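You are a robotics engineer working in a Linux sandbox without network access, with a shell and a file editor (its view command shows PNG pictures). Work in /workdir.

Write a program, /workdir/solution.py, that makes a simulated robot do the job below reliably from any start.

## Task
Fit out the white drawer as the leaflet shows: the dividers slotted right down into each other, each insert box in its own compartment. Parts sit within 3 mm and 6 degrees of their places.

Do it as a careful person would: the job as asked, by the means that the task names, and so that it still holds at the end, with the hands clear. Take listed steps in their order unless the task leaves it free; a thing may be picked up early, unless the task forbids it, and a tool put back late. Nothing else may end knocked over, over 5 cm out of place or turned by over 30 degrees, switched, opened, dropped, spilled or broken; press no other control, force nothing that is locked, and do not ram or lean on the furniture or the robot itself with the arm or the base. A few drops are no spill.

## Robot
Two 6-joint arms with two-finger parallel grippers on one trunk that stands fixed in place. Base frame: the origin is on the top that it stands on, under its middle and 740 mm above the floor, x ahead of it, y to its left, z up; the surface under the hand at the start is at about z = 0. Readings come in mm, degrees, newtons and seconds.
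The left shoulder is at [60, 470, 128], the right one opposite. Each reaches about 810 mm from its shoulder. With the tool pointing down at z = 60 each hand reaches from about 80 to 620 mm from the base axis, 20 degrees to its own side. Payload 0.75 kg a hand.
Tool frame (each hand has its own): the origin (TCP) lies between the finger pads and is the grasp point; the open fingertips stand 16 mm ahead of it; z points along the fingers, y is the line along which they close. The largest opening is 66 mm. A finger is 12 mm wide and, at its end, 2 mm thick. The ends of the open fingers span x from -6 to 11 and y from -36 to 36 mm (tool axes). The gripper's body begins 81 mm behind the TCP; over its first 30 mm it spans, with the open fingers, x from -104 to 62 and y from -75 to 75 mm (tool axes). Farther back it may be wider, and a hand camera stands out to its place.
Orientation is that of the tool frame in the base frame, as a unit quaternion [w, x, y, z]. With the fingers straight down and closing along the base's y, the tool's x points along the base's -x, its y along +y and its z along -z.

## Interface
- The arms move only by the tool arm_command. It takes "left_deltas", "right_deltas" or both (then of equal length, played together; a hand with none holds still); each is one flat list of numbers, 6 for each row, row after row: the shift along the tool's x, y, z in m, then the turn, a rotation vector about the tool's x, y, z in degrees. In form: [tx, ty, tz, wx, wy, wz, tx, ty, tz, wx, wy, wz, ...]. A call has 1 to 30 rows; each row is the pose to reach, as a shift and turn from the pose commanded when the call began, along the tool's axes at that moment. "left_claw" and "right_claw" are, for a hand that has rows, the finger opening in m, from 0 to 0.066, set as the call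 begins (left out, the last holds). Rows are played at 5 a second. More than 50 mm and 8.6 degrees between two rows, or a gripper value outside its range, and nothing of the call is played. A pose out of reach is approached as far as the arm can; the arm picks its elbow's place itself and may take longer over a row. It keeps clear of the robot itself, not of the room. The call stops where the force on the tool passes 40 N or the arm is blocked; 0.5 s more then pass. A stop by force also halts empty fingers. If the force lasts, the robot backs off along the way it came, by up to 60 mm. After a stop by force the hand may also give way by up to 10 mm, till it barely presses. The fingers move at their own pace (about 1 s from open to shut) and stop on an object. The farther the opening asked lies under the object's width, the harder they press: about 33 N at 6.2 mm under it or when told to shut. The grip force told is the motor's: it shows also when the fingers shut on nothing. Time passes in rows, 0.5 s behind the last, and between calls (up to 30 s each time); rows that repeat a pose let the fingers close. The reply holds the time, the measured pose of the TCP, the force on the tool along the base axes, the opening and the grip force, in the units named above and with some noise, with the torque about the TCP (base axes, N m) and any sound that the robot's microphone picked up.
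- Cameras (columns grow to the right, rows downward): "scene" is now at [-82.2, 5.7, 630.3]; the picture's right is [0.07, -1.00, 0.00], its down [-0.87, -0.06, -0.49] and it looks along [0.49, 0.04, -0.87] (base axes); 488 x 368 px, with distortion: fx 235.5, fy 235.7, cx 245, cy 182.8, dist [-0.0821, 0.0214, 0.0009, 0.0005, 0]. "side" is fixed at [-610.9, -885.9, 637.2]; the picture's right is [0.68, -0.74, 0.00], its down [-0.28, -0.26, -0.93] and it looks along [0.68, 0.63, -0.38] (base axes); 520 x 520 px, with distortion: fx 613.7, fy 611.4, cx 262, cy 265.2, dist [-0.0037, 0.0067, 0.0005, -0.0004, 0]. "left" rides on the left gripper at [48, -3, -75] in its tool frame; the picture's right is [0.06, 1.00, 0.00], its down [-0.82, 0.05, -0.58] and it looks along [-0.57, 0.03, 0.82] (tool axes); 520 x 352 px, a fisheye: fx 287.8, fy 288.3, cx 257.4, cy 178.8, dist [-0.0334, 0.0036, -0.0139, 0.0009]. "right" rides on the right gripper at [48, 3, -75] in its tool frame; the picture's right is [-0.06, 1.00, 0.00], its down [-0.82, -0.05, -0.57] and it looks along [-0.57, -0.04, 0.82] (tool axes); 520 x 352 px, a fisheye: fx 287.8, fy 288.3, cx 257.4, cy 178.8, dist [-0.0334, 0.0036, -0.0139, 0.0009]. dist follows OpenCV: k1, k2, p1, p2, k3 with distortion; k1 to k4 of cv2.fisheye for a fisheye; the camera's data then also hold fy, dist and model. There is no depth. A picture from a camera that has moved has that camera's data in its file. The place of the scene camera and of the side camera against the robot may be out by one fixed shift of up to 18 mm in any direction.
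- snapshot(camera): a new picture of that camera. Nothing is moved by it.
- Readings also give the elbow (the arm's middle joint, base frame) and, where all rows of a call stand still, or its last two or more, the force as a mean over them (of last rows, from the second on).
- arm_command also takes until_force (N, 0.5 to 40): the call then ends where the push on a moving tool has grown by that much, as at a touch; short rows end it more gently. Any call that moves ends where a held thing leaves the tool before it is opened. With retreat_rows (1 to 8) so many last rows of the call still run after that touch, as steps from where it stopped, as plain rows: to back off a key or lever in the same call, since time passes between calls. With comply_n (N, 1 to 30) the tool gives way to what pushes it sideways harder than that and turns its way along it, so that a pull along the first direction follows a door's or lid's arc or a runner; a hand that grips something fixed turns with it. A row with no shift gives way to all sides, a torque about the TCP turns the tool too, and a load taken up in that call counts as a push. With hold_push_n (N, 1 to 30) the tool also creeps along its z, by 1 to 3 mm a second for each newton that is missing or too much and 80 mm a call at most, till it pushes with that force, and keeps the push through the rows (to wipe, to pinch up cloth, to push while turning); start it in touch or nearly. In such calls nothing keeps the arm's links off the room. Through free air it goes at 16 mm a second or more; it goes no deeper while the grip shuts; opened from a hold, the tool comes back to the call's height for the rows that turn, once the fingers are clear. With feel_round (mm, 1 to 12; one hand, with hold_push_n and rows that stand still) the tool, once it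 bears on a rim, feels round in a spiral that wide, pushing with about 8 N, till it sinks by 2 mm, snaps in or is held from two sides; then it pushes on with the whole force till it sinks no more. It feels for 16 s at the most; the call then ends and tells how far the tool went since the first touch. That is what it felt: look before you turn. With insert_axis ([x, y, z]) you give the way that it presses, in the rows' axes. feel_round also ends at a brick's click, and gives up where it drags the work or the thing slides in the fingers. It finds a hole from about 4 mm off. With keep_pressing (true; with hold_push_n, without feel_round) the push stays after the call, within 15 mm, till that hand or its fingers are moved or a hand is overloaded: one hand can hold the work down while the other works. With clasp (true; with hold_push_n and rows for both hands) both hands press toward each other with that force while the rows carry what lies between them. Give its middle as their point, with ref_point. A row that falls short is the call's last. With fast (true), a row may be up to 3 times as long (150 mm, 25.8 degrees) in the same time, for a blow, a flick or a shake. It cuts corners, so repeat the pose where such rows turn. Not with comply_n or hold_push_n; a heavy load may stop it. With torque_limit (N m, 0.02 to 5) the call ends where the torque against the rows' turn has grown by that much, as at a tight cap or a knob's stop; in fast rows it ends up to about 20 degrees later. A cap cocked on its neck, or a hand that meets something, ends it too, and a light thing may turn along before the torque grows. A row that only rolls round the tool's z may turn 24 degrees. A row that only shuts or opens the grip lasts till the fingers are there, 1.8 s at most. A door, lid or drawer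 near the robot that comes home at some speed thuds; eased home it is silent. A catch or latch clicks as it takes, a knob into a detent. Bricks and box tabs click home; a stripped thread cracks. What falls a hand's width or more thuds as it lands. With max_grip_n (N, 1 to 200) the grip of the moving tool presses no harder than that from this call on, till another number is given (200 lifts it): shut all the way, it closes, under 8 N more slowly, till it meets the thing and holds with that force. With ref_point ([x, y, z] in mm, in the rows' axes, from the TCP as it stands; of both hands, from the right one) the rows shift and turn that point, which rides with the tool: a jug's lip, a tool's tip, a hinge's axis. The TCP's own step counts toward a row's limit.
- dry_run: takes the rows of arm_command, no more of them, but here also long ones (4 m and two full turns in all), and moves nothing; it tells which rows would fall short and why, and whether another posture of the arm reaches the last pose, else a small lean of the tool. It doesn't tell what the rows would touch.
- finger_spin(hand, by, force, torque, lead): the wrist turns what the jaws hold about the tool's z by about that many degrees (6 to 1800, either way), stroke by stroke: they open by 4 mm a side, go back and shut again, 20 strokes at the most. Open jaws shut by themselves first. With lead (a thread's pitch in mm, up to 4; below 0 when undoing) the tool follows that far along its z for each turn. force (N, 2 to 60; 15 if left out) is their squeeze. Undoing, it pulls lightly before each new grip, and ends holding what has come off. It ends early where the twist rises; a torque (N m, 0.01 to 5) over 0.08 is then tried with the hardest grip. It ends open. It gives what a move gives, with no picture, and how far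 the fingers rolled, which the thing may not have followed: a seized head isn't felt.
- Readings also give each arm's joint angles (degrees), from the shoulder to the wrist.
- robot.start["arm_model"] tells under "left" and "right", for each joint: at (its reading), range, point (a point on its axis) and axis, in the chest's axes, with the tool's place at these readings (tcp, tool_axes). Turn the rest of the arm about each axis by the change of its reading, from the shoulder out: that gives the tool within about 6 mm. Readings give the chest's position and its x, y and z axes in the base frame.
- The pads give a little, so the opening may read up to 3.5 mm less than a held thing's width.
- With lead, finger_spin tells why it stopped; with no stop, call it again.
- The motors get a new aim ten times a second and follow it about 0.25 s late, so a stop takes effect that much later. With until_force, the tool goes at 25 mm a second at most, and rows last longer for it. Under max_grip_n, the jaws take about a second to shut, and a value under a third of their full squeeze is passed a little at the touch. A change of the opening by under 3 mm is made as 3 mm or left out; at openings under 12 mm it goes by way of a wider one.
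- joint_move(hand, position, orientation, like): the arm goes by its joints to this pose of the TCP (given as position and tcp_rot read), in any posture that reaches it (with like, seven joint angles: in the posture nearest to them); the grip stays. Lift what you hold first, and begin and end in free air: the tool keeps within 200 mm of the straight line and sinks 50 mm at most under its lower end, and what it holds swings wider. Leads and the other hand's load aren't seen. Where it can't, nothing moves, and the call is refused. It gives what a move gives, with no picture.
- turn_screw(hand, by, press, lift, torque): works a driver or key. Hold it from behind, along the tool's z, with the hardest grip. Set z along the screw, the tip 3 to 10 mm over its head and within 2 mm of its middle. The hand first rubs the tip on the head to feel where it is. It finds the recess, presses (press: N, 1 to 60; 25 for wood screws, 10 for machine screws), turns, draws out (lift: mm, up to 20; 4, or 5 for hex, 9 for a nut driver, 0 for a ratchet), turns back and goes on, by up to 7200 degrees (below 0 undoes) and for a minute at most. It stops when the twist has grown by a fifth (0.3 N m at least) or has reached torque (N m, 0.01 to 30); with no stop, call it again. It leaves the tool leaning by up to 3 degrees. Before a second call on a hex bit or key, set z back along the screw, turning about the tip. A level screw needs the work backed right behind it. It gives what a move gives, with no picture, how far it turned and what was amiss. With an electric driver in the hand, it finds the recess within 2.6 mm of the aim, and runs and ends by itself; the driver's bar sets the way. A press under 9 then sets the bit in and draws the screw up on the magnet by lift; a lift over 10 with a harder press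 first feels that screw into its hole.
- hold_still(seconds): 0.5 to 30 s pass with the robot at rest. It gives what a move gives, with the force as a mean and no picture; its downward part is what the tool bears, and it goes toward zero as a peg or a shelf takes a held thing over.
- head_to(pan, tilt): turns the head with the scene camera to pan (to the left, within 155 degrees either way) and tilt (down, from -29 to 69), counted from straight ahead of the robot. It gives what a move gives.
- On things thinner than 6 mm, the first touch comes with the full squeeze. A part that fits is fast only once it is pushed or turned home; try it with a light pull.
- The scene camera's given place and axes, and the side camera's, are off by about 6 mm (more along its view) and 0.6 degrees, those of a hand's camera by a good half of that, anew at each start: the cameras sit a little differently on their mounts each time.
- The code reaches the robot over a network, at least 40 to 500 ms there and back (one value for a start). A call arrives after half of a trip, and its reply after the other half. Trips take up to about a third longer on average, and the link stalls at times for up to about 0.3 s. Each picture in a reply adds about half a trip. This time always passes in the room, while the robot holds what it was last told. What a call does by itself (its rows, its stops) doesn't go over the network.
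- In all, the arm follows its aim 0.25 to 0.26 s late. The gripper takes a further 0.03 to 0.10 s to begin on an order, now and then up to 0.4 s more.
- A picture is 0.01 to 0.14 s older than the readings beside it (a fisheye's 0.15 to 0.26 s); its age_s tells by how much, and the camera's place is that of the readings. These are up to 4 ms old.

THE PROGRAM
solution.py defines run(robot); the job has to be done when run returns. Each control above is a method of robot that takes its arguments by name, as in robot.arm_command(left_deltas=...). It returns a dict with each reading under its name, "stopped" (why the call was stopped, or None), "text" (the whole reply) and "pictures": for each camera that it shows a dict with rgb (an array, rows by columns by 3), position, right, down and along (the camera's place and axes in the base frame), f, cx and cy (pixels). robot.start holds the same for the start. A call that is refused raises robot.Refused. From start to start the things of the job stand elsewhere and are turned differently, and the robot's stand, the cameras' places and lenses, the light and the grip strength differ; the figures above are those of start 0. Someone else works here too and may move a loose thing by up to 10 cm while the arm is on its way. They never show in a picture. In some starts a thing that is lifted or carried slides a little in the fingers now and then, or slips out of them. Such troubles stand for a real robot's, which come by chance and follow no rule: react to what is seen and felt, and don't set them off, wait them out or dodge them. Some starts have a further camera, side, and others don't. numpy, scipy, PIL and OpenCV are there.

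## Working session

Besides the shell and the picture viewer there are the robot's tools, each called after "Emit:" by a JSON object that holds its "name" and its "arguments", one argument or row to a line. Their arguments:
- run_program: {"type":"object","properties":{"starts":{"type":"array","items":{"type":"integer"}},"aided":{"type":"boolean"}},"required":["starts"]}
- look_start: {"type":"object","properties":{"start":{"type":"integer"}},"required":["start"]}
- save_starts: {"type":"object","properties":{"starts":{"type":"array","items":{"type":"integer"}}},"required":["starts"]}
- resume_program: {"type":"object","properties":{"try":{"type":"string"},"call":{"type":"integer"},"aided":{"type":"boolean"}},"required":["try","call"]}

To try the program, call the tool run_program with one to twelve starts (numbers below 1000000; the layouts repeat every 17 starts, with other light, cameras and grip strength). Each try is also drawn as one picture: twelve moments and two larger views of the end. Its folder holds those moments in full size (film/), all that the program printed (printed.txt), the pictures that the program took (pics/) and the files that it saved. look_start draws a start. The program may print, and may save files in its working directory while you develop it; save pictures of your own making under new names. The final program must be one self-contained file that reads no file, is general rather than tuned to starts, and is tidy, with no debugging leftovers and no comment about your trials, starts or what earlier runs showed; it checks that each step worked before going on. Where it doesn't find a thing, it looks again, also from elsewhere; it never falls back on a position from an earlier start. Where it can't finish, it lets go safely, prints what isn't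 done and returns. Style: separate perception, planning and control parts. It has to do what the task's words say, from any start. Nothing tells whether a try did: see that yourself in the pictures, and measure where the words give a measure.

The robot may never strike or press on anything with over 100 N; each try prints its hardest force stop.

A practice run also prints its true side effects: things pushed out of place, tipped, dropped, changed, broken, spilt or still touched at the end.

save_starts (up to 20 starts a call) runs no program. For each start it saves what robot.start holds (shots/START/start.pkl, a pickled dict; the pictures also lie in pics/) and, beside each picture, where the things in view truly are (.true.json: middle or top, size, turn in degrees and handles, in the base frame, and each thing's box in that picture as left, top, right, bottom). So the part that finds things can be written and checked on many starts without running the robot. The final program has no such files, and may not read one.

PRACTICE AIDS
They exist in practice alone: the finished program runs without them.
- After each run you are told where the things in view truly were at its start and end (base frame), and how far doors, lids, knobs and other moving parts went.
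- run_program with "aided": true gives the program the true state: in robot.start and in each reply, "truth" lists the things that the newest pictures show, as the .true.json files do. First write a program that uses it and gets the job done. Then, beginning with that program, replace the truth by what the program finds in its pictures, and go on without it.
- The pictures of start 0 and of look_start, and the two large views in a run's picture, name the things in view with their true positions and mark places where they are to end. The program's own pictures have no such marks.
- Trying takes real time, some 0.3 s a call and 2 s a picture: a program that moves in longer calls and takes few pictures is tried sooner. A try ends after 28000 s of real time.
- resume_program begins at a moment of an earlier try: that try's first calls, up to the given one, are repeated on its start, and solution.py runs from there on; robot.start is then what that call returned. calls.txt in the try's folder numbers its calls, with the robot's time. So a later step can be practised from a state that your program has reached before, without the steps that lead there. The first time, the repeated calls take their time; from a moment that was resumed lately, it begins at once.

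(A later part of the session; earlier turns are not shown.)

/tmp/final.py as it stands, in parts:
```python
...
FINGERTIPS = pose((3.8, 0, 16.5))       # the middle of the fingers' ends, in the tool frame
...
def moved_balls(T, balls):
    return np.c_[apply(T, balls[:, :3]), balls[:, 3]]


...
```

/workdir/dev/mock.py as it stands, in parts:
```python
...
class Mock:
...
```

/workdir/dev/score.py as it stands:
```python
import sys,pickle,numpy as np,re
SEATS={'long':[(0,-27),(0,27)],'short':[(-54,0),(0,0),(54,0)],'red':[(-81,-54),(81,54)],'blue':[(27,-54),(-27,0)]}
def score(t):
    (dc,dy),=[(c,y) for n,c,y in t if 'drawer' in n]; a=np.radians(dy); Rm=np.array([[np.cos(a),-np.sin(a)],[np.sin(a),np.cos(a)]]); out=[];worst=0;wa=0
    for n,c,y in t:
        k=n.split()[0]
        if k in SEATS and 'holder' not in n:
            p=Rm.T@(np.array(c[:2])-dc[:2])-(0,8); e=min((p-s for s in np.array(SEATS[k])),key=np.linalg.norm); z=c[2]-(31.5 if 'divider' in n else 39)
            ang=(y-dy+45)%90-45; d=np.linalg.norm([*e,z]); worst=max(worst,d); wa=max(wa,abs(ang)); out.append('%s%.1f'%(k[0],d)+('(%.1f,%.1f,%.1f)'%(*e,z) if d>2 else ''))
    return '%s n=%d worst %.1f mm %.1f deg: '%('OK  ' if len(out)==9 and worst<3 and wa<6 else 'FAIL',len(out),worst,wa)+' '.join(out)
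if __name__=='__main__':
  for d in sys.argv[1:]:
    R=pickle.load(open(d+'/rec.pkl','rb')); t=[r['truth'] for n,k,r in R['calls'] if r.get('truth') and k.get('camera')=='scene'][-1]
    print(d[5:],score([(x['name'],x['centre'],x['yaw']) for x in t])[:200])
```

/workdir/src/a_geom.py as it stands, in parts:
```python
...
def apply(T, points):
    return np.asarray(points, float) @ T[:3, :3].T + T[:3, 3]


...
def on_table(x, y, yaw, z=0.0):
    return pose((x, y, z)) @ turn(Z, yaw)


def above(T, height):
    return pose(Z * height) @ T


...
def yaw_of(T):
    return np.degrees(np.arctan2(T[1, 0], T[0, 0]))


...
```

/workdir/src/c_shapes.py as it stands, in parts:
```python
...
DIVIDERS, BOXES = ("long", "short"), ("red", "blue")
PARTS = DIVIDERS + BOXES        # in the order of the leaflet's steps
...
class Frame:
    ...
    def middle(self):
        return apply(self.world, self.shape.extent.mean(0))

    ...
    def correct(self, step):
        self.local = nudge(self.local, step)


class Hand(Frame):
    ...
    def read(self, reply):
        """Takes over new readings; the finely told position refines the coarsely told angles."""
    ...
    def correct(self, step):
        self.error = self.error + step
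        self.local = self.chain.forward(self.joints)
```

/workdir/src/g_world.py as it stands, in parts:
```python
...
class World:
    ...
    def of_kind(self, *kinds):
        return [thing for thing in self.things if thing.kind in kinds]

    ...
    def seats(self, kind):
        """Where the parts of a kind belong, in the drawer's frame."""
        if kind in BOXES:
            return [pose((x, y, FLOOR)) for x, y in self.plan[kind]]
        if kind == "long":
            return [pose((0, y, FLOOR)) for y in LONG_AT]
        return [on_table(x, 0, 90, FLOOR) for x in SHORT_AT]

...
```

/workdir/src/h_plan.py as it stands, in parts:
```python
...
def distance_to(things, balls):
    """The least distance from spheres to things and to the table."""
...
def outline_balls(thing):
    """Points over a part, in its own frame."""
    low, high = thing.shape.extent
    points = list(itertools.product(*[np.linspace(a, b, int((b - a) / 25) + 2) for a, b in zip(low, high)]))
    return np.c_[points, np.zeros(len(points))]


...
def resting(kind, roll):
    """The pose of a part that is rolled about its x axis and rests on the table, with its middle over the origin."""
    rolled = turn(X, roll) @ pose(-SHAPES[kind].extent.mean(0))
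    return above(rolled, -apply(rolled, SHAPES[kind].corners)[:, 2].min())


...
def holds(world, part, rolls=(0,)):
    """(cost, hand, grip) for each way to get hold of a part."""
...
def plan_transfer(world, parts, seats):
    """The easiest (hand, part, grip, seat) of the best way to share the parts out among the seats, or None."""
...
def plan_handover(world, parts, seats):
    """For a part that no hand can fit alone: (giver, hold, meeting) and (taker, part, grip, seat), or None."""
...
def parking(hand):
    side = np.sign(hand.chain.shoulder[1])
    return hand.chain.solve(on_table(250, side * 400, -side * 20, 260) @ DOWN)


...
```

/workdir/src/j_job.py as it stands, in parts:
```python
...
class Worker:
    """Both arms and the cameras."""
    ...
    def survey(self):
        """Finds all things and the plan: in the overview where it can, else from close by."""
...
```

Emit:
{"name": "run_program", "arguments": {
  "starts": [224,226,227,228,229,230,231,232,233,234,235,236],
  "aided": true
}}

```text
start 224: the program ran to its end; ended at 786 s after 387 calls; force stops 0; side effects: none; picture: runs/022_start224/film.png
truly, at the start (base frame, mm): white drawer middle [289.0, 36.0, 31.0], turned -99.0 degrees; long divider middle [199.0, 381.0, 29.0], turned -87.0 degrees; long divider middle [259.0, 384.0, 29.0], turned -87.0 degrees; short divider middle [158.0, -216.0, 29.0], turned -94.0 degrees; short divider middle [208.0, -220.0, 29.0], turned -94.0 degrees; short divider middle [258.0, -224.0, 29.0], turned -94.0 degrees; red insert box middle [362.0, 256.0, 30.0], turned -55.0 degrees; red insert box middle [352.0, -171.0, 30.0], turned -76.0 degrees; blue insert box middle [479.0, -281.0, 30.0], turned -38.0 degrees;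 blue insert box middle [532.0, 310.0, 30.0], turned -9.0 degrees; leaflet middle [533.0, 11.0, 133.0], turned -89.0 degrees; wide slotted holder middle [208.0, -220.0, 11.0], turned -94.0 degrees; short slotted holder middle [229.0, 382.0, 11.0], turned -87.0 degrees
truly, at the end (base frame, mm): white drawer middle [289.0, 35.0, 31.0], turned -99.0 degrees; long divider middle [271.0, 37.0, 32.0], turned -99.0 degrees; long divider middle [324.0, 29.0, 32.0], turned -99.0 degrees; short divider middle [306.0, 86.0, 32.0], turned 171.0 degrees; short divider middle [297.0, 33.0, 32.0], turned 171.0 degrees; short divider middle [289.0, -20.0, 32.0], turned 171.0 degrees; red insert box middle [258.0, 122.0, 39.0], turned -8.0 degrees; red insert box middle [338.0, -56.0, 39.0], turned -9.0 degrees; blue insert box middle [240.0, 15.0, 39.0], turned -10.0 degrees; blue insert box middle [302.0, 59.0, 39.0], turned -99.0 degrees; short slotted holder middle [229.0, 382.0, 11.0], turned -87.0 degrees; wide slotted holder middle [206.0, -220.0, 11.0], turned -94.0 degrees
The drawer is fitted out.

start 226: the program ran to its end; ended at 638 s after 394 calls; force stops 0; side effects: none; picture: runs/022_start226/film.png
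truly, at the start (base frame, mm): white drawer middle [289.0, 15.0, 31.0], turned -88.0 degrees; long divider middle [212.0, 301.0, 29.0], turned -121.0 degrees; long divider middle [263.0, 270.0, 29.0], turned -121.0 degrees; short divider middle [133.0, -272.0, 29.0], turned -64.0 degrees; short divider middle [178.0, -250.0, 29.0], turned -64.0 degrees; short divider middle [223.0, -228.0, 29.0], turned -64.0 degrees; red insert box middle [374.0, 299.0, 30.0], turned 41.0 degrees; red insert box middle [405.0, -242.0, 30.0], turned -122.0 degrees; blue insert box middle [399.0, -395.0, 30.0], turned -73.0 degrees; blue insert box middle [531.0, 313.0, 30.0], turned -164.0 degrees; short slotted holder middle [237.0, 285.0, 11.0], turned -121.0 degrees; leaflet middle [588.0, -7.0, 133.0], turned -92.0 degrees; wide slotted holder middle [178.0, -250.0, 11.0], turned -64.0 degrees
truly, at the end (base frame, mm): white drawer middle [289.0, 15.0, 31.0], turned -88.0 degrees; long divider middle [323.0, 17.0, 32.0], turned -88.0 degrees; long divider middle [270.0, 15.0, 32.0], turned -88.0 degrees; short divider middle [294.0, 70.0, 32.0], turned -177.0 degrees; short divider middle [299.0, -38.0, 32.0], turned -177.0 degrees; short divider middle [297.0, 15.0, 32.0], turned -177.0 degrees; red insert box middle [241.0, 95.0, 39.0], turned 94.0 degrees; red insert box middle [353.0, -64.0, 39.0], turned -86.0 degrees; blue insert box middle [244.0, -13.0, 39.0], turned -88.0 degrees; blue insert box middle [296.0, 42.0, 39.0], turned 92.0 degrees; short slotted holder middle [237.0, 285.0, 11.0], turned -121.0 degrees; wide slotted holder middle [175.0, -252.0, 11.0], turned -64.0 degrees
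The drawer is fitted out.

start 227: the program ran to its end; ended at 779 s after 414 calls; force stops 0; side effects: none; picture: runs/022_start227/film.png
truly, at the start (base frame, mm): white drawer middle [253.0, -17.0, 31.0], turned -5.0 degrees; long divider middle [201.0, 220.0, 29.0], turned -55.0 degrees; long divider middle [250.0, 255.0, 29.0], turned -55.0 degrees; short divider middle [182.0, -257.0, 29.0], turned -117.0 degrees; short divider middle [227.0, -280.0, 29.0], turned -117.0 degrees; short divider middle [271.0, -302.0, 29.0], turned -117.0 degrees; red insert box middle [364.0, 315.0, 30.0], turned -38.0 degrees; red insert box middle [401.0, -293.0, 30.0], turned 93.0 degrees; blue insert box middle [513.0, -346.0, 30.0], turned -94.0 degrees; blue insert box middle [411.0, 215.0, 30.0], turned 97.0 degrees; leaflet middle [549.0, -50.0, 133.0], turned -90.0 degrees; wide slotted holder middle [227.0, -280.0, 11.0], turned -117.0 degrees; short slotted holder middle [225.0, 238.0, 11.0], turned -55.0 degrees
truly, at the end (base frame, mm): white drawer middle [253.0, -17.0, 31.0], turned -5.0 degrees; long divider middle [256.0, 18.0, 32.0], turned -5.0 degrees; long divider middle [251.0, -36.0, 32.0], turned -5.0 degrees; short divider middle [307.0, -15.0, 32.0], turned -95.0 degrees; short divider middle [254.0, -9.0, 32.0], turned -95.0 degrees; short divider middle [200.0, -4.0, 32.0], turned -95.0 degrees; red insert box middle [338.0, 37.0, 39.0], turned -96.0 degrees; red insert box middle [169.0, -55.0, 39.0], turned -4.0 degrees; blue insert box middle [275.0, -65.0, 39.0], turned -5.0 degrees; blue insert box middle [228.0, -6.0, 39.0], turned -5.0 degrees; wide slotted holder middle [228.0, -280.0, 11.0], turned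 -117.0 degrees; short slotted holder middle [225.0, 238.0, 11.0], turned -55.0 degrees
Trouble: stopped in row 5 (right hand): the held thing left the tool; the commanded pose is now the measured one
The drawer is fitted out.

start 228: the program ran to its end; ended at 603 s after 378 calls; force stops 0; side effects: none; picture: runs/022_start228/film.png
truly, at the start (base frame, mm): white drawer middle [280.0, -2.0, 31.0], turned -91.0 degrees; long divider middle [243.0, 298.0, 29.0], turned -70.0 degrees; long divider middle [300.0, 319.0, 29.0], turned -70.0 degrees; short divider middle [127.0, -241.0, 29.0], turned -117.0 degrees; short divider middle [172.0, -264.0, 29.0], turned -117.0 degrees; short divider middle [216.0, -287.0, 29.0], turned -117.0 degrees; red insert box middle [464.0, 280.0, 30.0], turned -163.0 degrees; red insert box middle [398.0, -216.0, 30.0], turned -79.0 degrees; blue insert box middle [442.0, -344.0, 30.0], turned 13.0 degrees; blue insert box middle [425.0, 98.0, 30.0], turned 176.0 degrees; wide slotted holder middle [172.0, -264.0, 11.0], turned -117.0 degrees; leaflet middle [601.0, 7.0, 133.0], turned -91.0 degrees; short slotted holder middle [272.0, 309.0, 11.0], turned -70.0 degrees
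truly, at the end (base frame, mm): white drawer middle [280.0, -2.0, 31.0], turned -91.0 degrees; long divider middle [315.0, -3.0, 32.0], turned -91.0 degrees; long divider middle [261.0, -2.0, 32.0], turned -91.0 degrees; short divider middle [287.0, -56.0, 32.0], turned 179.0 degrees; short divider middle [288.0, 52.0, 32.0], turned 179.0 degrees; short divider middle [288.0, -2.0, 32.0], turned 179.0 degrees; red insert box middle [236.0, 79.0, 39.0], turned 179.0 degrees; red insert box middle [339.0, -84.0, 39.0], turned -1.0 degrees; blue insert box middle [235.0, -29.0, 39.0], turned -1.0 degrees; blue insert box middle [289.0, 24.0, 39.0], turned 89.0 degrees; short slotted holder middle [271.0, 309.0, 11.0], turned -70.0 degrees; wide slotted holder middle [171.0, -264.0, 11.0], turned -117.0 degrees
The drawer is fitted out.

start 229: the program ran to its end; ended at 797 s after 395 calls; force stops 0; side effects: none; picture: runs/022_start229/film.png
truly, at the start (base frame, mm): white drawer middle [278.0, 3.0, 31.0], turned -174.0 degrees; long divider middle [241.0, 306.0, 29.0], turned -84.0 degrees; long divider middle [300.0, 312.0, 29.0], turned -84.0 degrees; short divider middle [177.0, -294.0, 29.0], turned -84.0 degrees; short divider middle [227.0, -289.0, 29.0], turned -84.0 degrees; short divider middle [277.0, -285.0, 29.0], turned -84.0 degrees; red insert box middle [560.0, 280.0, 30.0], turned -52.0 degrees; red insert box middle [398.0, -171.0, 30.0], turned -104.0 degrees; blue insert box middle [413.0, -334.0, 30.0], turned -153.0 degrees; blue insert box middle [375.0, 245.0, 30.0], turned -128.0 degrees; wide slotted holder middle [227.0, -289.0, 11.0], turned -84.0 degrees; short slotted holder middle [270.0, 309.0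, 11.0], turned -84.0 degrees; leaflet middle [602.0, -12.0, 133.0], turned -89.0 degrees
truly, at the end (base frame, mm): white drawer middle [278.0, 4.0, 31.0], turned -174.0 degrees; long divider middle [282.0, -32.0, 32.0], turned 6.0 degrees; long divider middle [277.0, 23.0, 32.0], turned 6.0 degrees; short divider middle [333.0, 1.0, 32.0], turned -85.0 degrees; short divider middle [225.0, -10.0, 32.0], turned -84.0 degrees; short divider middle [279.0, -4.0, 32.0], turned -84.0 degrees; red insert box middle [354.0, 57.0, 39.0], turned -175.0 degrees; red insert box middle [204.0, -67.0, 39.0], turned -85.0 degrees; blue insert box middle [306.0, -3.0, 39.0], turned -85.0 degrees; blue insert box middle [246.0, 47.0, 39.0], turned -174.0 degrees; short slotted holder middle [269.0, 309.0, 11.0], turned -85.0 degrees; wide slotted holder middle [225.0, -290.0, 11.0], turned -84.0 degrees
The drawer is fitted out.

start 230: the program ran to its end; ended at 745 s after 311 calls; force stops 0; side effects: none; picture: runs/022_start230/film.png
truly, at the start (base frame, mm): white drawer middle [293.0, 87.0, 31.0], turned -89.0 degrees; long divider middle [215.0, 356.0, 29.0], turned -110.0 degrees; long divider middle [271.0, 336.0, 29.0], turned -110.0 degrees; short divider middle [180.0, -231.0, 29.0], turned -64.0 degrees; short divider middle [225.0, -209.0, 29.0], turned -64.0 degrees; short divider middle [270.0, -187.0, 29.0], turned -64.0 degrees; red insert box middle [530.0, 378.0, 30.0], turned 3.0 degrees; red insert box middle [391.0, -143.0, 30.0], turned 63.0 degrees; blue insert box middle [470.0, -259.0, 30.0], turned -135.0 degrees; blue insert box middle [381.0, 289.0, 30.0], turned -82.0 degrees; wide slotted holder middle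 [225.0, -209.0, 11.0], turned -64.0 degrees; short slotted holder middle [243.0, 346.0, 11.0], turned -110.0 degrees; leaflet middle [599.0, 50.0, 133.0], turned -90.0 degrees
truly, at the end (base frame, mm): white drawer middle [294.0, 87.0, 31.0], turned -89.0 degrees; long divider middle [329.0, 87.0, 32.0], turned -89.0 degrees; long divider middle [275.0, 86.0, 32.0], turned -89.0 degrees; short divider middle [303.0, 33.0, 32.0], turned -179.0 degrees; short divider middle [302.0, 140.0, 32.0], turned -179.0 degrees; short divider middle [306.0, -169.0, 3.0], turned -64.0 degrees; red insert box middle [530.0, 378.0, 30.0], turned 3.0 degrees; red insert box middle [391.0, -143.0, 30.0], turned 63.0 degrees; blue insert box middle [470.0, -259.0, 30.0], turned -135.0 degrees; blue insert box middle [381.0, 289.0, 30.0], turned -82.0 degrees; short slotted holder middle [240.0, 347.0, 11.0], turned -110.0 degrees; wide slotted holder middle [223.0, -210.0, 11.0], turned -64.0 degrees
Trouble: stopped in row 5 (left hand): the held thing left the tool; the commanded pose is now the measured one
Trouble: there is no way to take a short divider to its place
Trouble: there is no way to take a short divider to its place
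Trouble: there is no way to take a short divider to its place
Trouble: there is no way to take a short divider to its place
Trouble: there is no way to take a short divider to its place
Trouble: there is no way to take a short divider to its place
Trouble: there is no way to take a short divider to its place
Trouble: there is no way to take a short divider to its place
Trouble: there is no way to take a short divider to its place
Trouble: there is no way to take a short divider to its place
Not done: 1 x short divider, 2 x red insert box, 2 x blue insert box

start 231: the program ran to its end; ended at 761 s after 379 calls; force stops 0; side effects: none; picture: runs/022_start231/film.png
truly, at the start (base frame, mm): white drawer middle [289.0, -54.0, 31.0], turned -89.0 degrees; long divider middle [174.0, 260.0, 29.0], turned -92.0 degrees; long divider middle [234.0, 258.0, 29.0], turned -92.0 degrees; short divider middle [131.0, -315.0, 29.0], turned -67.0 degrees; short divider middle [177.0, -296.0, 29.0], turned -67.0 degrees; short divider middle [223.0, -276.0, 29.0], turned -67.0 degrees; red insert box middle [317.0, 272.0, 30.0], turned -93.0 degrees; red insert box middle [349.0, -309.0, 30.0], turned -91.0 degrees; blue insert box middle [381.0, -441.0, 30.0], turned 36.0 degrees; blue insert box middle [328.0, 166.0, 30.0], turned 118.0 degrees; leaflet middle [521.0, -102.0, 133.0], turned -90.0 degrees; short slotted holder middle [204.0, 259.0, 11.0], turned -92.0 degrees; wide slotted holder middle [177.0, -296.0, 11.0], turned -67.0 degrees
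truly, at the end (base frame, mm): white drawer middle [288.0, -53.0, 31.0], turned -89.0 degrees; long divider middle [324.0, -52.0, 32.0], turned -89.0 degrees; long divider middle [269.0, -53.0, 32.0], turned -89.0 degrees; short divider middle [298.0, -106.0, 32.0], turned -179.0 degrees; short divider middle [297.0, -52.0, 32.0], turned -179.0 degrees; short divider middle [295.0, 2.0, 32.0], turned -178.0 degrees; red insert box middle [242.0, 26.0, 39.0], turned -89.0 degrees; red insert box middle [351.0, -132.0, 39.0], turned 1.0 degrees; blue insert box middle [244.0, -80.0, 39.0], turned -1.0 degrees; blue insert box middle [297.0, -26.0, 39.0], turned 90.0 degrees; wide slotted holder middle [175.0, -297.0, 11.0], turned -68.0 degrees; short slotted holder middle [204.0, 260.0, 11.0], turned -92.0 degrees; leaflet middle [521.0, -102.0, 133.0], turned -90.0 degrees
The drawer is fitted out.

start 232: the program ran to its end; ended at 716 s after 395 calls; force stops 0; side effects: none; picture: runs/022_start232/film.png
truly, at the start (base frame, mm): white drawer middle [368.0, 46.0, 31.0], turned -93.0 degrees; long divider middle [176.0, 332.0, 29.0], turned -106.0 degrees; long divider middle [233.0, 316.0, 29.0], turned -106.0 degrees; short divider middle [203.0, -201.0, 29.0], turned -84.0 degrees; short divider middle [252.0, -196.0, 29.0], turned -84.0 degrees; short divider middle [302.0, -191.0, 29.0], turned -84.0 degrees; red insert box middle [446.0, 369.0, 30.0], turned -51.0 degrees; red insert box middle [428.0, -144.0, 30.0], turned -111.0 degrees; blue insert box middle [500.0, -247.0, 30.0], turned -47.0 degrees; blue insert box middle [409.0, 295.0, 30.0], turned -87.0 degrees; wide slotted holder middle [252.0, -196.0,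 11.0], turned -84.0 degrees; short slotted holder middle [204.0, 324.0, 11.0], turned -106.0 degrees; leaflet middle [599.0, 50.0, 133.0], turned -90.0 degrees
truly, at the end (base frame, mm): white drawer middle [325.0, 73.0, 31.0], turned -93.0 degrees; long divider middle [306.0, 73.0, 32.0], turned -93.0 degrees; long divider middle [359.0, 71.0, 32.0], turned -93.0 degrees; short divider middle [335.0, 126.0, 32.0], turned 177.0 degrees; short divider middle [330.0, 18.0, 32.0], turned 178.0 degrees; short divider middle [333.0, 71.0, 32.0], turned 177.0 degrees; red insert box middle [283.0, 155.0, 39.0], turned -95.0 degrees; red insert box middle [381.0, -10.0, 39.0], turned -93.0 degrees; blue insert box middle [278.0, 47.0, 39.0], turned 174.0 degrees; blue insert box middle [334.0, 98.0, 39.0], turned 179.0 degrees; short slotted holder middle [203.0, 324.0, 11.0], turned -106.0 degrees; wide slotted holder middle [252.0, -196.0, 11.0], turned -84.0 degrees
Trouble: the drawer is not seen where it should be
The drawer is fitted out.

start 233: the program ran to its end; ended at 753 s after 425 calls; force stops 0; side effects: none; picture: runs/022_start233/film.png
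truly, at the start (base frame, mm): white drawer middle [292.0, 22.0, 31.0], turned 93.0 degrees; long divider middle [225.0, 291.0, 29.0], turned -69.0 degrees; long divider middle [281.0, 312.0, 29.0], turned -69.0 degrees; short divider middle [181.0, -282.0, 29.0], turned -102.0 degrees; short divider middle [230.0, -292.0, 29.0], turned -102.0 degrees; short divider middle [279.0, -302.0, 29.0], turned -102.0 degrees; red insert box middle [393.0, 329.0, 30.0], turned 108.0 degrees; red insert box middle [355.0, -223.0, 30.0], turned 26.0 degrees; blue insert box middle [488.0, -337.0, 30.0], turned -87.0 degrees; blue insert box middle [407.0, 200.0, 30.0], turned -64.0 degrees; short slotted holder middle [253.0, 302.0, 11.0], turned -69.0 degrees; wide slotted holder middle [230.0, -292.0, 11.0], turned -102.0 degrees; leaflet middle [556.0, -8.0, 133.0], turned -91.0 degrees
truly, at the end (base frame, mm): white drawer middle [293.0, 20.0, 31.0], turned 93.0 degrees; long divider middle [259.0, 20.0, 32.0], turned -87.0 degrees; long divider middle [313.0, 22.0, 32.0], turned -87.0 degrees; short divider middle [283.0, 75.0, 32.0], turned -177.0 degrees; short divider middle [286.0, 21.0, 32.0], turned -178.0 degrees; short divider middle [288.0, -33.0, 32.0], turned -177.0 degrees; red insert box middle [228.0, 100.0, 39.0], turned 3.0 degrees; red insert box middle [342.0, -58.0, 39.0], turned 2.0 degrees; blue insert box middle [288.0, -6.0, 39.0], turned 3.0 degrees; blue insert box middle [337.0, 50.0, 39.0], turned 3.0 degrees; short slotted holder middle [252.0, 302.0, 11.0], turned -69.0 degrees; wide slotted holder middle [229.0, -292.0, 11.0], turned -102.0 degrees
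Trouble: stopped in row 7 (right hand): the held thing left the tool; the commanded pose is now the measured one
The drawer is fitted out.

start 234: the program ran to its end; ended at 740 s after 381 calls; force stops 0; side effects: none; picture: runs/022_start234/film.png
truly, at the start (base frame, mm): white drawer middle [292.0, -50.0, 31.0], turned -90.0 degrees; long divider middle [178.0, 249.0, 29.0], turned -91.0 degrees; long divider middle [238.0, 248.0, 29.0], turned -91.0 degrees; short divider middle [138.0, -255.0, 29.0], turned -108.0 degrees; short divider middle [186.0, -271.0, 29.0], turned -108.0 degrees; short divider middle [234.0, -286.0, 29.0], turned -108.0 degrees; red insert box middle [322.0, 292.0, 30.0], turned 21.0 degrees; red insert box middle [439.0, -137.0, 30.0], turned -113.0 degrees; blue insert box middle [446.0, -392.0, 30.0], turned -88.0 degrees; blue insert box middle [399.0, 167.0, 30.0], turned -64.0 degrees; short slotted holder middle [208.0, 248.0, 11.0], turned -91.0 degrees; wide slotted holder middle [186.0, -271.0, 11.0], turned -108.0 degrees; leaflet middle [604.0, -91.0, 133.0], turned -89.0 degrees
truly, at the end (base frame, mm): white drawer middle [292.0, -50.0, 31.0], turned -90.0 degrees; long divider middle [327.0, -49.0, 32.0], turned -90.0 degrees; long divider middle [273.0, -49.0, 32.0], turned -90.0 degrees; short divider middle [300.0, -103.0, 32.0], turned -179.0 degrees; short divider middle [299.0, -49.0, 32.0], turned -180.0 degrees; short divider middle [300.0, 5.0, 32.0], turned -179.0 degrees; red insert box middle [246.0, 30.0, 39.0], turned 91.0 degrees; red insert box middle [353.0, -131.0, 39.0], turned 3.0 degrees; blue insert box middle [245.0, -78.0, 39.0], turned -90.0 degrees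; blue insert box middle [300.0, -22.0, 39.0], turned -91.0 degrees; wide slotted holder middle [184.0, -270.0, 11.0], turned -107.0 degrees; short slotted holder middle [206.0, 248.0, 11.0], turned -90.0 degrees
The drawer is fitted out.

start 235: the program ran to its end; ended at 638 s after 362 calls; force stops 0; side effects: none; picture: runs/022_start235/film.png
truly, at the start (base frame, mm): white drawer middle [260.0, -48.0, 31.0], turned -88.0 degrees; long divider middle [160.0, 263.0, 29.0], turned -115.0 degrees; long divider middle [214.0, 237.0, 29.0], turned -115.0 degrees; short divider middle [184.0, -284.0, 29.0], turned -83.0 degrees; short divider middle [234.0, -278.0, 29.0], turned -83.0 degrees; short divider middle [283.0, -272.0, 29.0], turned -83.0 degrees; red insert box middle [310.0, 227.0, 30.0], turned 1.0 degrees; red insert box middle [373.0, -237.0, 30.0], turned 114.0 degrees; blue insert box middle [449.0, -342.0, 30.0], turned 160.0 degrees; blue insert box middle [366.0, 153.0, 30.0], turned 66.0 degrees; wide slotted holder middle [234.0, -278.0, 11.0], turned -83.0 degrees; leaflet middle [533.0, -71.0, 133.0], turned -94.0 degrees; short slotted holder middle [187.0, 250.0, 11.0], turned -115.0 degrees
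truly, at the end (base frame, mm): white drawer middle [260.0, -47.0, 31.0], turned -88.0 degrees; long divider middle [295.0, -46.0, 32.0], turned -88.0 degrees; long divider middle [242.0, -48.0, 32.0], turned -88.0 degrees; short divider middle [270.0, -101.0, 32.0], turned -177.0 degrees; short divider middle [269.0, -46.0, 32.0], turned -178.0 degrees; short divider middle [267.0, 8.0, 32.0], turned -178.0 degrees; red insert box middle [213.0, 32.0, 39.0], turned 91.0 degrees; red insert box middle [323.0, -126.0, 39.0], turned -178.0 degrees; blue insert box middle [215.0, -76.0, 39.0], turned -178.0 degrees; blue insert box middle [267.0, -20.0, 39.0], turned 1.0 degrees; wide slotted holder middle [232.0, -279.0, 11.0], turned -84.0 degrees; short slotted holder middle [185.0, 251.0, 11.0], turned -116.0 degrees
The drawer is fitted out.

start 236: the program ran to its end; ended at 694 s after 374 calls; force stops 0; side effects: none; picture: runs/022_start236/film.png
truly, at the start (base frame, mm): white drawer middle [330.0, -37.0, 31.0], turned 88.0 degrees; long divider middle [201.0, 257.0, 29.0], turned -72.0 degrees; long divider middle [258.0, 276.0, 29.0], turned -72.0 degrees; short divider middle [89.0, -269.0, 29.0], turned -96.0 degrees; short divider middle [138.0, -274.0, 29.0], turned -96.0 degrees; short divider middle [188.0, -279.0, 29.0], turned -96.0 degrees; red insert box middle [481.0, 274.0, 30.0], turned -86.0 degrees; red insert box middle [350.0, -227.0, 30.0], turned -86.0 degrees; blue insert box middle [430.0, -266.0, 30.0], turned 82.0 degrees; blue insert box middle [344.0, 138.0, 30.0], turned -76.0 degrees; leaflet middle [549.0, 0.0, 133.0], turned -90.0 degrees; short slotted holder middle [229.0, 267.0, 11.0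], turned -72.0 degrees; wide slotted holder middle [138.0, -274.0, 11.0], turned -96.0 degrees
truly, at the end (base frame, mm): white drawer middle [330.0, -38.0, 31.0], turned 88.0 degrees; long divider middle [349.0, -38.0, 32.0], turned -92.0 degrees; long divider middle [295.0, -36.0, 32.0], turned -92.0 degrees; short divider middle [324.0, 17.0, 32.0], turned 179.0 degrees; short divider middle [322.0, -37.0, 32.0], turned 178.0 degrees; short divider middle [320.0, -91.0, 32.0], turned 178.0 degrees; red insert box middle [271.0, 46.0, 39.0], turned -92.0 degrees; red insert box middle [373.0, -120.0, 39.0], turned -92.0 degrees; blue insert box middle [322.0, -65.0, 39.0], turned 178.0 degrees; blue insert box middle [376.0, -12.0, 39.0], turned -5.0 degrees; short slotted holder middle [230.0, 267.0, 11.0], turned -72.0 degrees; wide slotted holder middle [138.0, -274.0, 11.0], turned -96.0 degrees
The drawer is fitted out.
```

```bash
cd /workdir; python dev/score.py runs/022_start*; python dev/sum.py runs/022_start{227,230,233} | sed 's/<H[^>]*>//g' | grep -E "##|\{" | cut -c1-620
```

```text
022_start224 OK   n=9 worst 1.8 mm 1.0 deg: l1.3 l0.8 s1.4 s0.9 s0.8 r1.8 r1.4 b0.8 b1.7
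022_start226 OK   n=9 worst 1.4 mm 2.0 deg: l1.3 l0.8 s1.4 s0.9 s0.6 r1.0 r0.8 b0.6 b0.3
022_start227 OK   n=9 worst 1.4 mm 1.0 deg: l0.5 l0.6 s1.4 s0.6 s0.6 r1.3 r1.0 b0.9 b1.4
022_start228 OK   n=9 worst 1.7 mm 0.0 deg: l0.6 l0.6 s0.5 s1.1 s0.5 r1.0 r1.6 b1.7 b1.0
022_start229 OK   n=9 worst 1.9 mm 1.0 deg: l1.3 l1.1 s1.0 s0.7 s0.5 r1.2 r0.9 b1.9 b0.3
022_start230 FAIL n=9 worst 387.8 mm 44.0 deg: l0.8 l0.8 s0.5 s1.6 s204.2(202.2,-0.5,-28.5) r353.3(-205.8,287.0,-9.0) r154.1(150.7,31.0,-9.0) b387.8(322.0,215.9,-9.0) b192.3(-173.5,82.5,-9.0)
022_start231 OK   n=9 worst 1.8 mm 2.0 deg: l1.2 l0.6 s1.4 s1.4 s1.0 r1.8 r1.0 b1.7 b1.5
022_start232 OK   n=9 worst 2.0 mm 3.0 deg: l1.1 l1.1 s1.1 s0.8 s1.7 r1.3 r2.0(-1.0,-1.7,0.0) b1.5 b1.6
022_start233 OK   n=9 worst 2.6 mm 1.0 deg: l2.1(1.8,-1.0,0.5) l1.5 s1.8 s1.8 s1.4 r2.6(2.3,-1.3,0.0) r1.3 b2.1(1.3,-1.6,0.0) b0.8
022_start234 OK   n=9 worst 1.5 mm 3.0 deg: l1.1 l1.1 s1.1 s1.5 s1.1 r1.0 r1.0 b1.4 b1.0
022_start235 OK   n=9 worst 1.8 mm 1.0 deg: l0.5 l1.2 s0.6 s1.3 s1.3 r1.8 r1.8 b0.4 b0.3
022_start236 OK   n=9 worst 1.1 mm 3.0 deg: l0.8 l0.9 s0.9 s0.9 s0.9 r0.9 r0.6 b1.0 b1.1
## runs/022_start227
[209 400s] red R s0 l0:aa {221 STOP/SOUND stopped in row 5 (right hand): the held thing left the tool; the commanded pose is now the measured one None} {221 TROUBLE stopped in row 5 (right hand): the held thing left the tool; the commanded pose is now the measured one} {228 ! found red [ 418.1 -323.8   23.7] 143.44 89.39}
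## runs/022_start230
[140 278s] short L s52 l20:aa {150 STOP/SOUND stopped in row 5 (left hand): the held thing left the tool; the commanded pose is now the measured one None} {150 TROUBLE stopped in row 5 (left hand): the held thing left the tool; the commanded pose is now the measured one} {158 ! found short [ 300.5 -174.1   13.6] 116.16 118.76}
[163 340s] short L s52 l25:aa ...| 37 22 w 19/24 w 17 0 => 0.6 0.2 -0.0 0.9 0.1 0.3 {207 TROUBLE there is no way to take a short divider to its place}  {215 ! found short [ 303.9 -172.9    3.7] 116.89 90.52} {220 TROUBLE there is no way to take a short divider to its place}  {226 ! found short [ 303.9 -172.8    3.4] 116.68 90.57} {231 TROUBLE there is no way to take a short divider to its place}  {237 ! found short [ 303.7 -172.7    3.4] 116.78 90.40} {242 TROUBLE there is no way to take a short divider to its place}  {248 ! found short [ 303.8 -172.8    3.5] 116.88 90.69} {253 TROUBLE there is no way to take a s
## runs/022_start233
[194 343s] short R s52 l5:aa {202 STOP/SOUND stopped in row 7 (right hand): the held thing left the tool; the commanded pose is now the measured one None} {202 TROUBLE stopped in row 7 (right hand): the held thing left the tool; the commanded pose is now the measured one}  {210 ! found short [ 173.7 -288.3   28.4] 77.70 1.14}
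```

View /workdir/runs/022_start230/film.png

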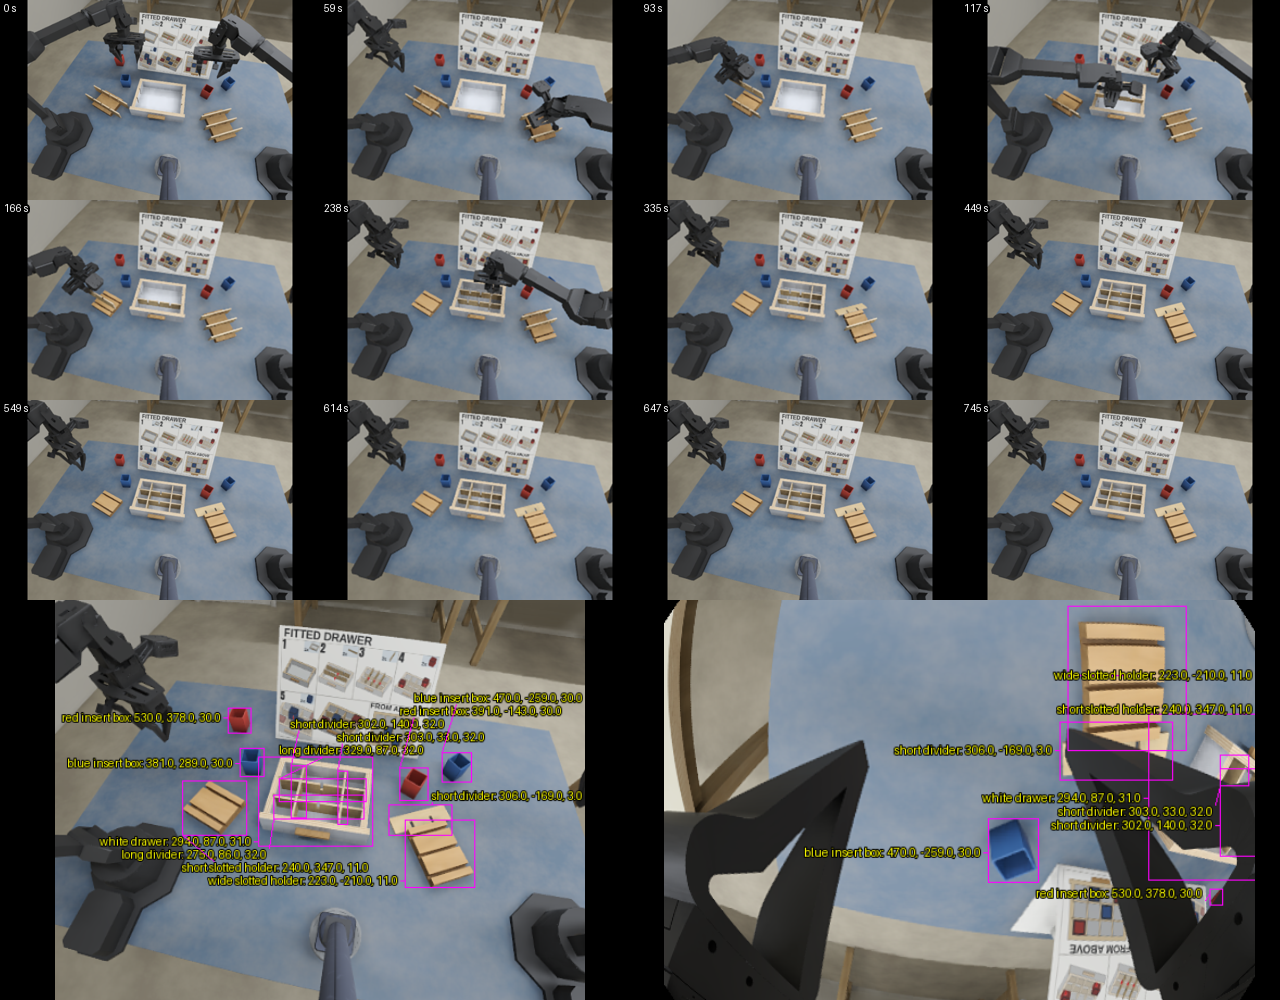

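```bash
cd /workdir; cat dev/mock.py | sed -n 9,70p; grep -c "no way" runs/0*/log.txt | grep -v ":0"
```

```text
        s.start=start(n); s.W=World(s.start); s.q={h:s.W.hands[h].motors for h in HANDS}; s.w={h:66 for h in HANDS}; s.t=0; s.n=0
    def arm_command(s,**k):
        s.n+=1
        for h in HANDS:
            if h+'_deltas' in k:
                c=s.W.hands[h].chain; rows=np.reshape(k[h+'_deltas'],(-1,6)); T=c.forward(s.q[h]); s.t+=len(rows)*.2+1
                P=[T]+[nudge(T,np.r_[x[:3]*1000,np.radians(x[3:])]) for x in rows]
                g=np.max(list(map(gap,P,P[1:])),0); assert g[0]<50 and g[1]<8.6 and len(rows)<=30,g
                s.q[h]=c.solve(P[-1])
                if h+'_claw' in k: s.w[h]=k[h+'_claw']*1000 or (45 if k.get('max_grip_n',200)<100 else 4.8)
        r={"stopped":None,"text":""}
        for h in HANDS:
            r[h+'_joint angles']=np.insert(np.degrees(s.q[h]),2,0); r[h+'_position']=s.W.hands[h].chain.forward(s.q[h])[:3,3]; r[h+'_width']=s.w[h]; r[h+'_ft_force']=[0,0,0]
        return r
Play.lag=lambda s,q,d:np.zeros(6)
Worker.inspect=Worker.look_over=Worker.look=lambda s,*a,**k:None
def cal(s,a):
        n=a.name
        s.world.cameras[n]=Frame(inverse(a.hand.world)@Picture(s.robot.start['pictures'][n]).given,a.hand); a.travel(parking(a.hand))
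Worker.calibrate=cal
def sur(s):
    if not s.world.things:
        s.world.things=true_things(truth(N))
        for t in s.world.things: s.world.belief.reset(t,spread(1,1))
    w=s.world; w.missing=[]; w.drawer,=w.of_kind('drawer'); w.plan={'red':[(-81,-54),(81,54)],'blue':[(27,-54),(-27,0)]}
Worker.survey=sur
if __name__=='__main__':
  for N in map(int,sys.argv[1:]) if sys.argv[1:] else range(17):
    R=Mock(N); LOG.clear(); t0=time.time()
    try: run(R)
    except Exception: print(LOG[-1],traceback.format_exc(limit=-2)[-400:])
    print(N,'t %.0f calls %d real %.0f'%(R.t,R.n,time.time()-t0),'lookouts',''.join('-' if 'None' in l else '+' for l in LOG if 'lookout' in l))
runs/012_start10/log.txt:5
runs/012_start15/log.txt:1
runs/013_start15/log.txt:5
runs/013_start34/log.txt:1
runs/013_start35/log.txt:1
runs/013_start42/log.txt:1
runs/017_start139/log.txt:10
runs/017_start149/log.txt:10
runs/022_start230/log.txt:10
```

```bash
cd /workdir; cat > dev/flat.py <<'E'
import sys
args=sys.argv[1:]
src=open('/workdir/dev/mock.py').read().split("if __name__")[0]; exec(src)
rng=np.random.default_rng(int(args[0])); bad=0; tot=0
for N in range(17):
    for kind in ('long','short','red','blue')[:int(args[1])][int(args[2]) if args[2:] else 0:]:
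      for rep in range(2):
        wk=Worker(Mock(N)); wk.survey(); w=wk.world
        for h in w.hands.values(): h.motors=parking(h); h.correct(np.zeros(6))
        for k in PARTS[:PARTS.index(kind)]:
            for p,s in zip(w.of_kind(k),w.seats(k)): p.parent=w.drawer; p.local=s
        parts=list(w.of_kind(kind)); seats=w.seats(kind); rng.shuffle(parts); seats=[seats[i] for i in rng.permutation(len(seats))]
        for p,s in zip(parts[1:],seats[1:]): p.parent=w.drawer; p.local=s
        p=parts[0]; H=p.parent.world if p.parent else p.world; p.parent=None; p.fallen=True
        while 1:
            if kind in DIVIDERS:
                g=rng.uniform(0,1)**2*60; half=50 if kind=='long' else 70
                p.local=H@on_table(rng.normal(0,18),rng.choice([-1,1])*(half+23+g),rng.normal(0,10)*g/30)@resting(kind,rng.choice([90,270]))
            else:
                g=0; p.local=H@on_table(*rng.normal(0,30,2),rng.uniform(0,360))@resting(kind,90)
            if distance_to([t for t in w.things if t is not p],moved_balls(above(p.local,3),outline_balls(p)))>0.3 and min(np.linalg.norm(apply(p.local,outline_balls(p)[:,:3])[:,:2]-h.chain.shoulder[:2],axis=1).min() for h in w.hands.values())>105: break
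        t0=time.time(); ok=plan_transfer(w,[p],seats[:1]) or plan_handover(w,[p],seats[:1]); tot+=1
        if not ok: bad+=1; print(N,kind,'gap %.0f'%g,p.middle.round(),round(yaw_of(p.world)),'holds',[(h.name[0],round((g@FINGERTIPS)[0,3])) for c,h,g in holds(w,p,(0,90,180,270))][:5],'seat',seats[0][:2,3],'%.1fs'%(time.time()-t0))
print(bad,'of',tot)
E
(python dev/flat.py 0 2 > /tmp/a.txt & python dev/flat.py 1 4 2 > /tmp/b.txt; wait); cat /tmp/a.txt /tmp/b.txt
```

```text
1 short gap 8 [ 325. -312.    3.] -80 holds [] seat [0. 0.] 0.1s
1 short gap 0 [ 317. -312.    3.] -84 holds [] seat [0. 0.] 0.1s
8 short gap 2 [ 322. -277.    3.] -84 holds [] seat [0. 0.] 0.1s
10 short gap 2 [ 264. -259.    3.] -67 holds [] seat [0. 0.] 0.1s
10 short gap 15 [ 282. -267.    3.] -77 holds [('r', -52), ('r', -52), ('r', -52), ('r', -52)] seat [54.  0.] 0.2s
13 short gap 21 [ 291. -317.    3.] -110 holds [('r', 0), ('r', 0), ('r', 0), ('r', 0), ('r', 0)] seat [54.  0.] 0.2s
14 long gap 8 [125. 310.   3.] -120 holds [] seat [ 0. 27.] 0.1s
16 short gap 14 [  96. -216.    3.] -108 holds [] seat [0. 0.] 0.1s
8 of 68
0 red gap 0 [425. 297.  23.] 125 holds [('l', 0), ('l', 0), ('l', 0), ('l', 0), ('l', 0)] seat [-81. -54.] 0.1s
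1 blue gap 0 [ 440. -415.   23.] 1 holds [('r', 0), ('r', 0), ('r', 0), ('r', 0), ('r', 0)] seat [ 27. -54.] 0.1s
2 red gap 0 [403. 319.  23.] -159 holds [('l', 0), ('l', 0), ('l', 0), ('l', 0), ('l', 0)] seat [-81. -54.] 0.1s
3 of 68
```

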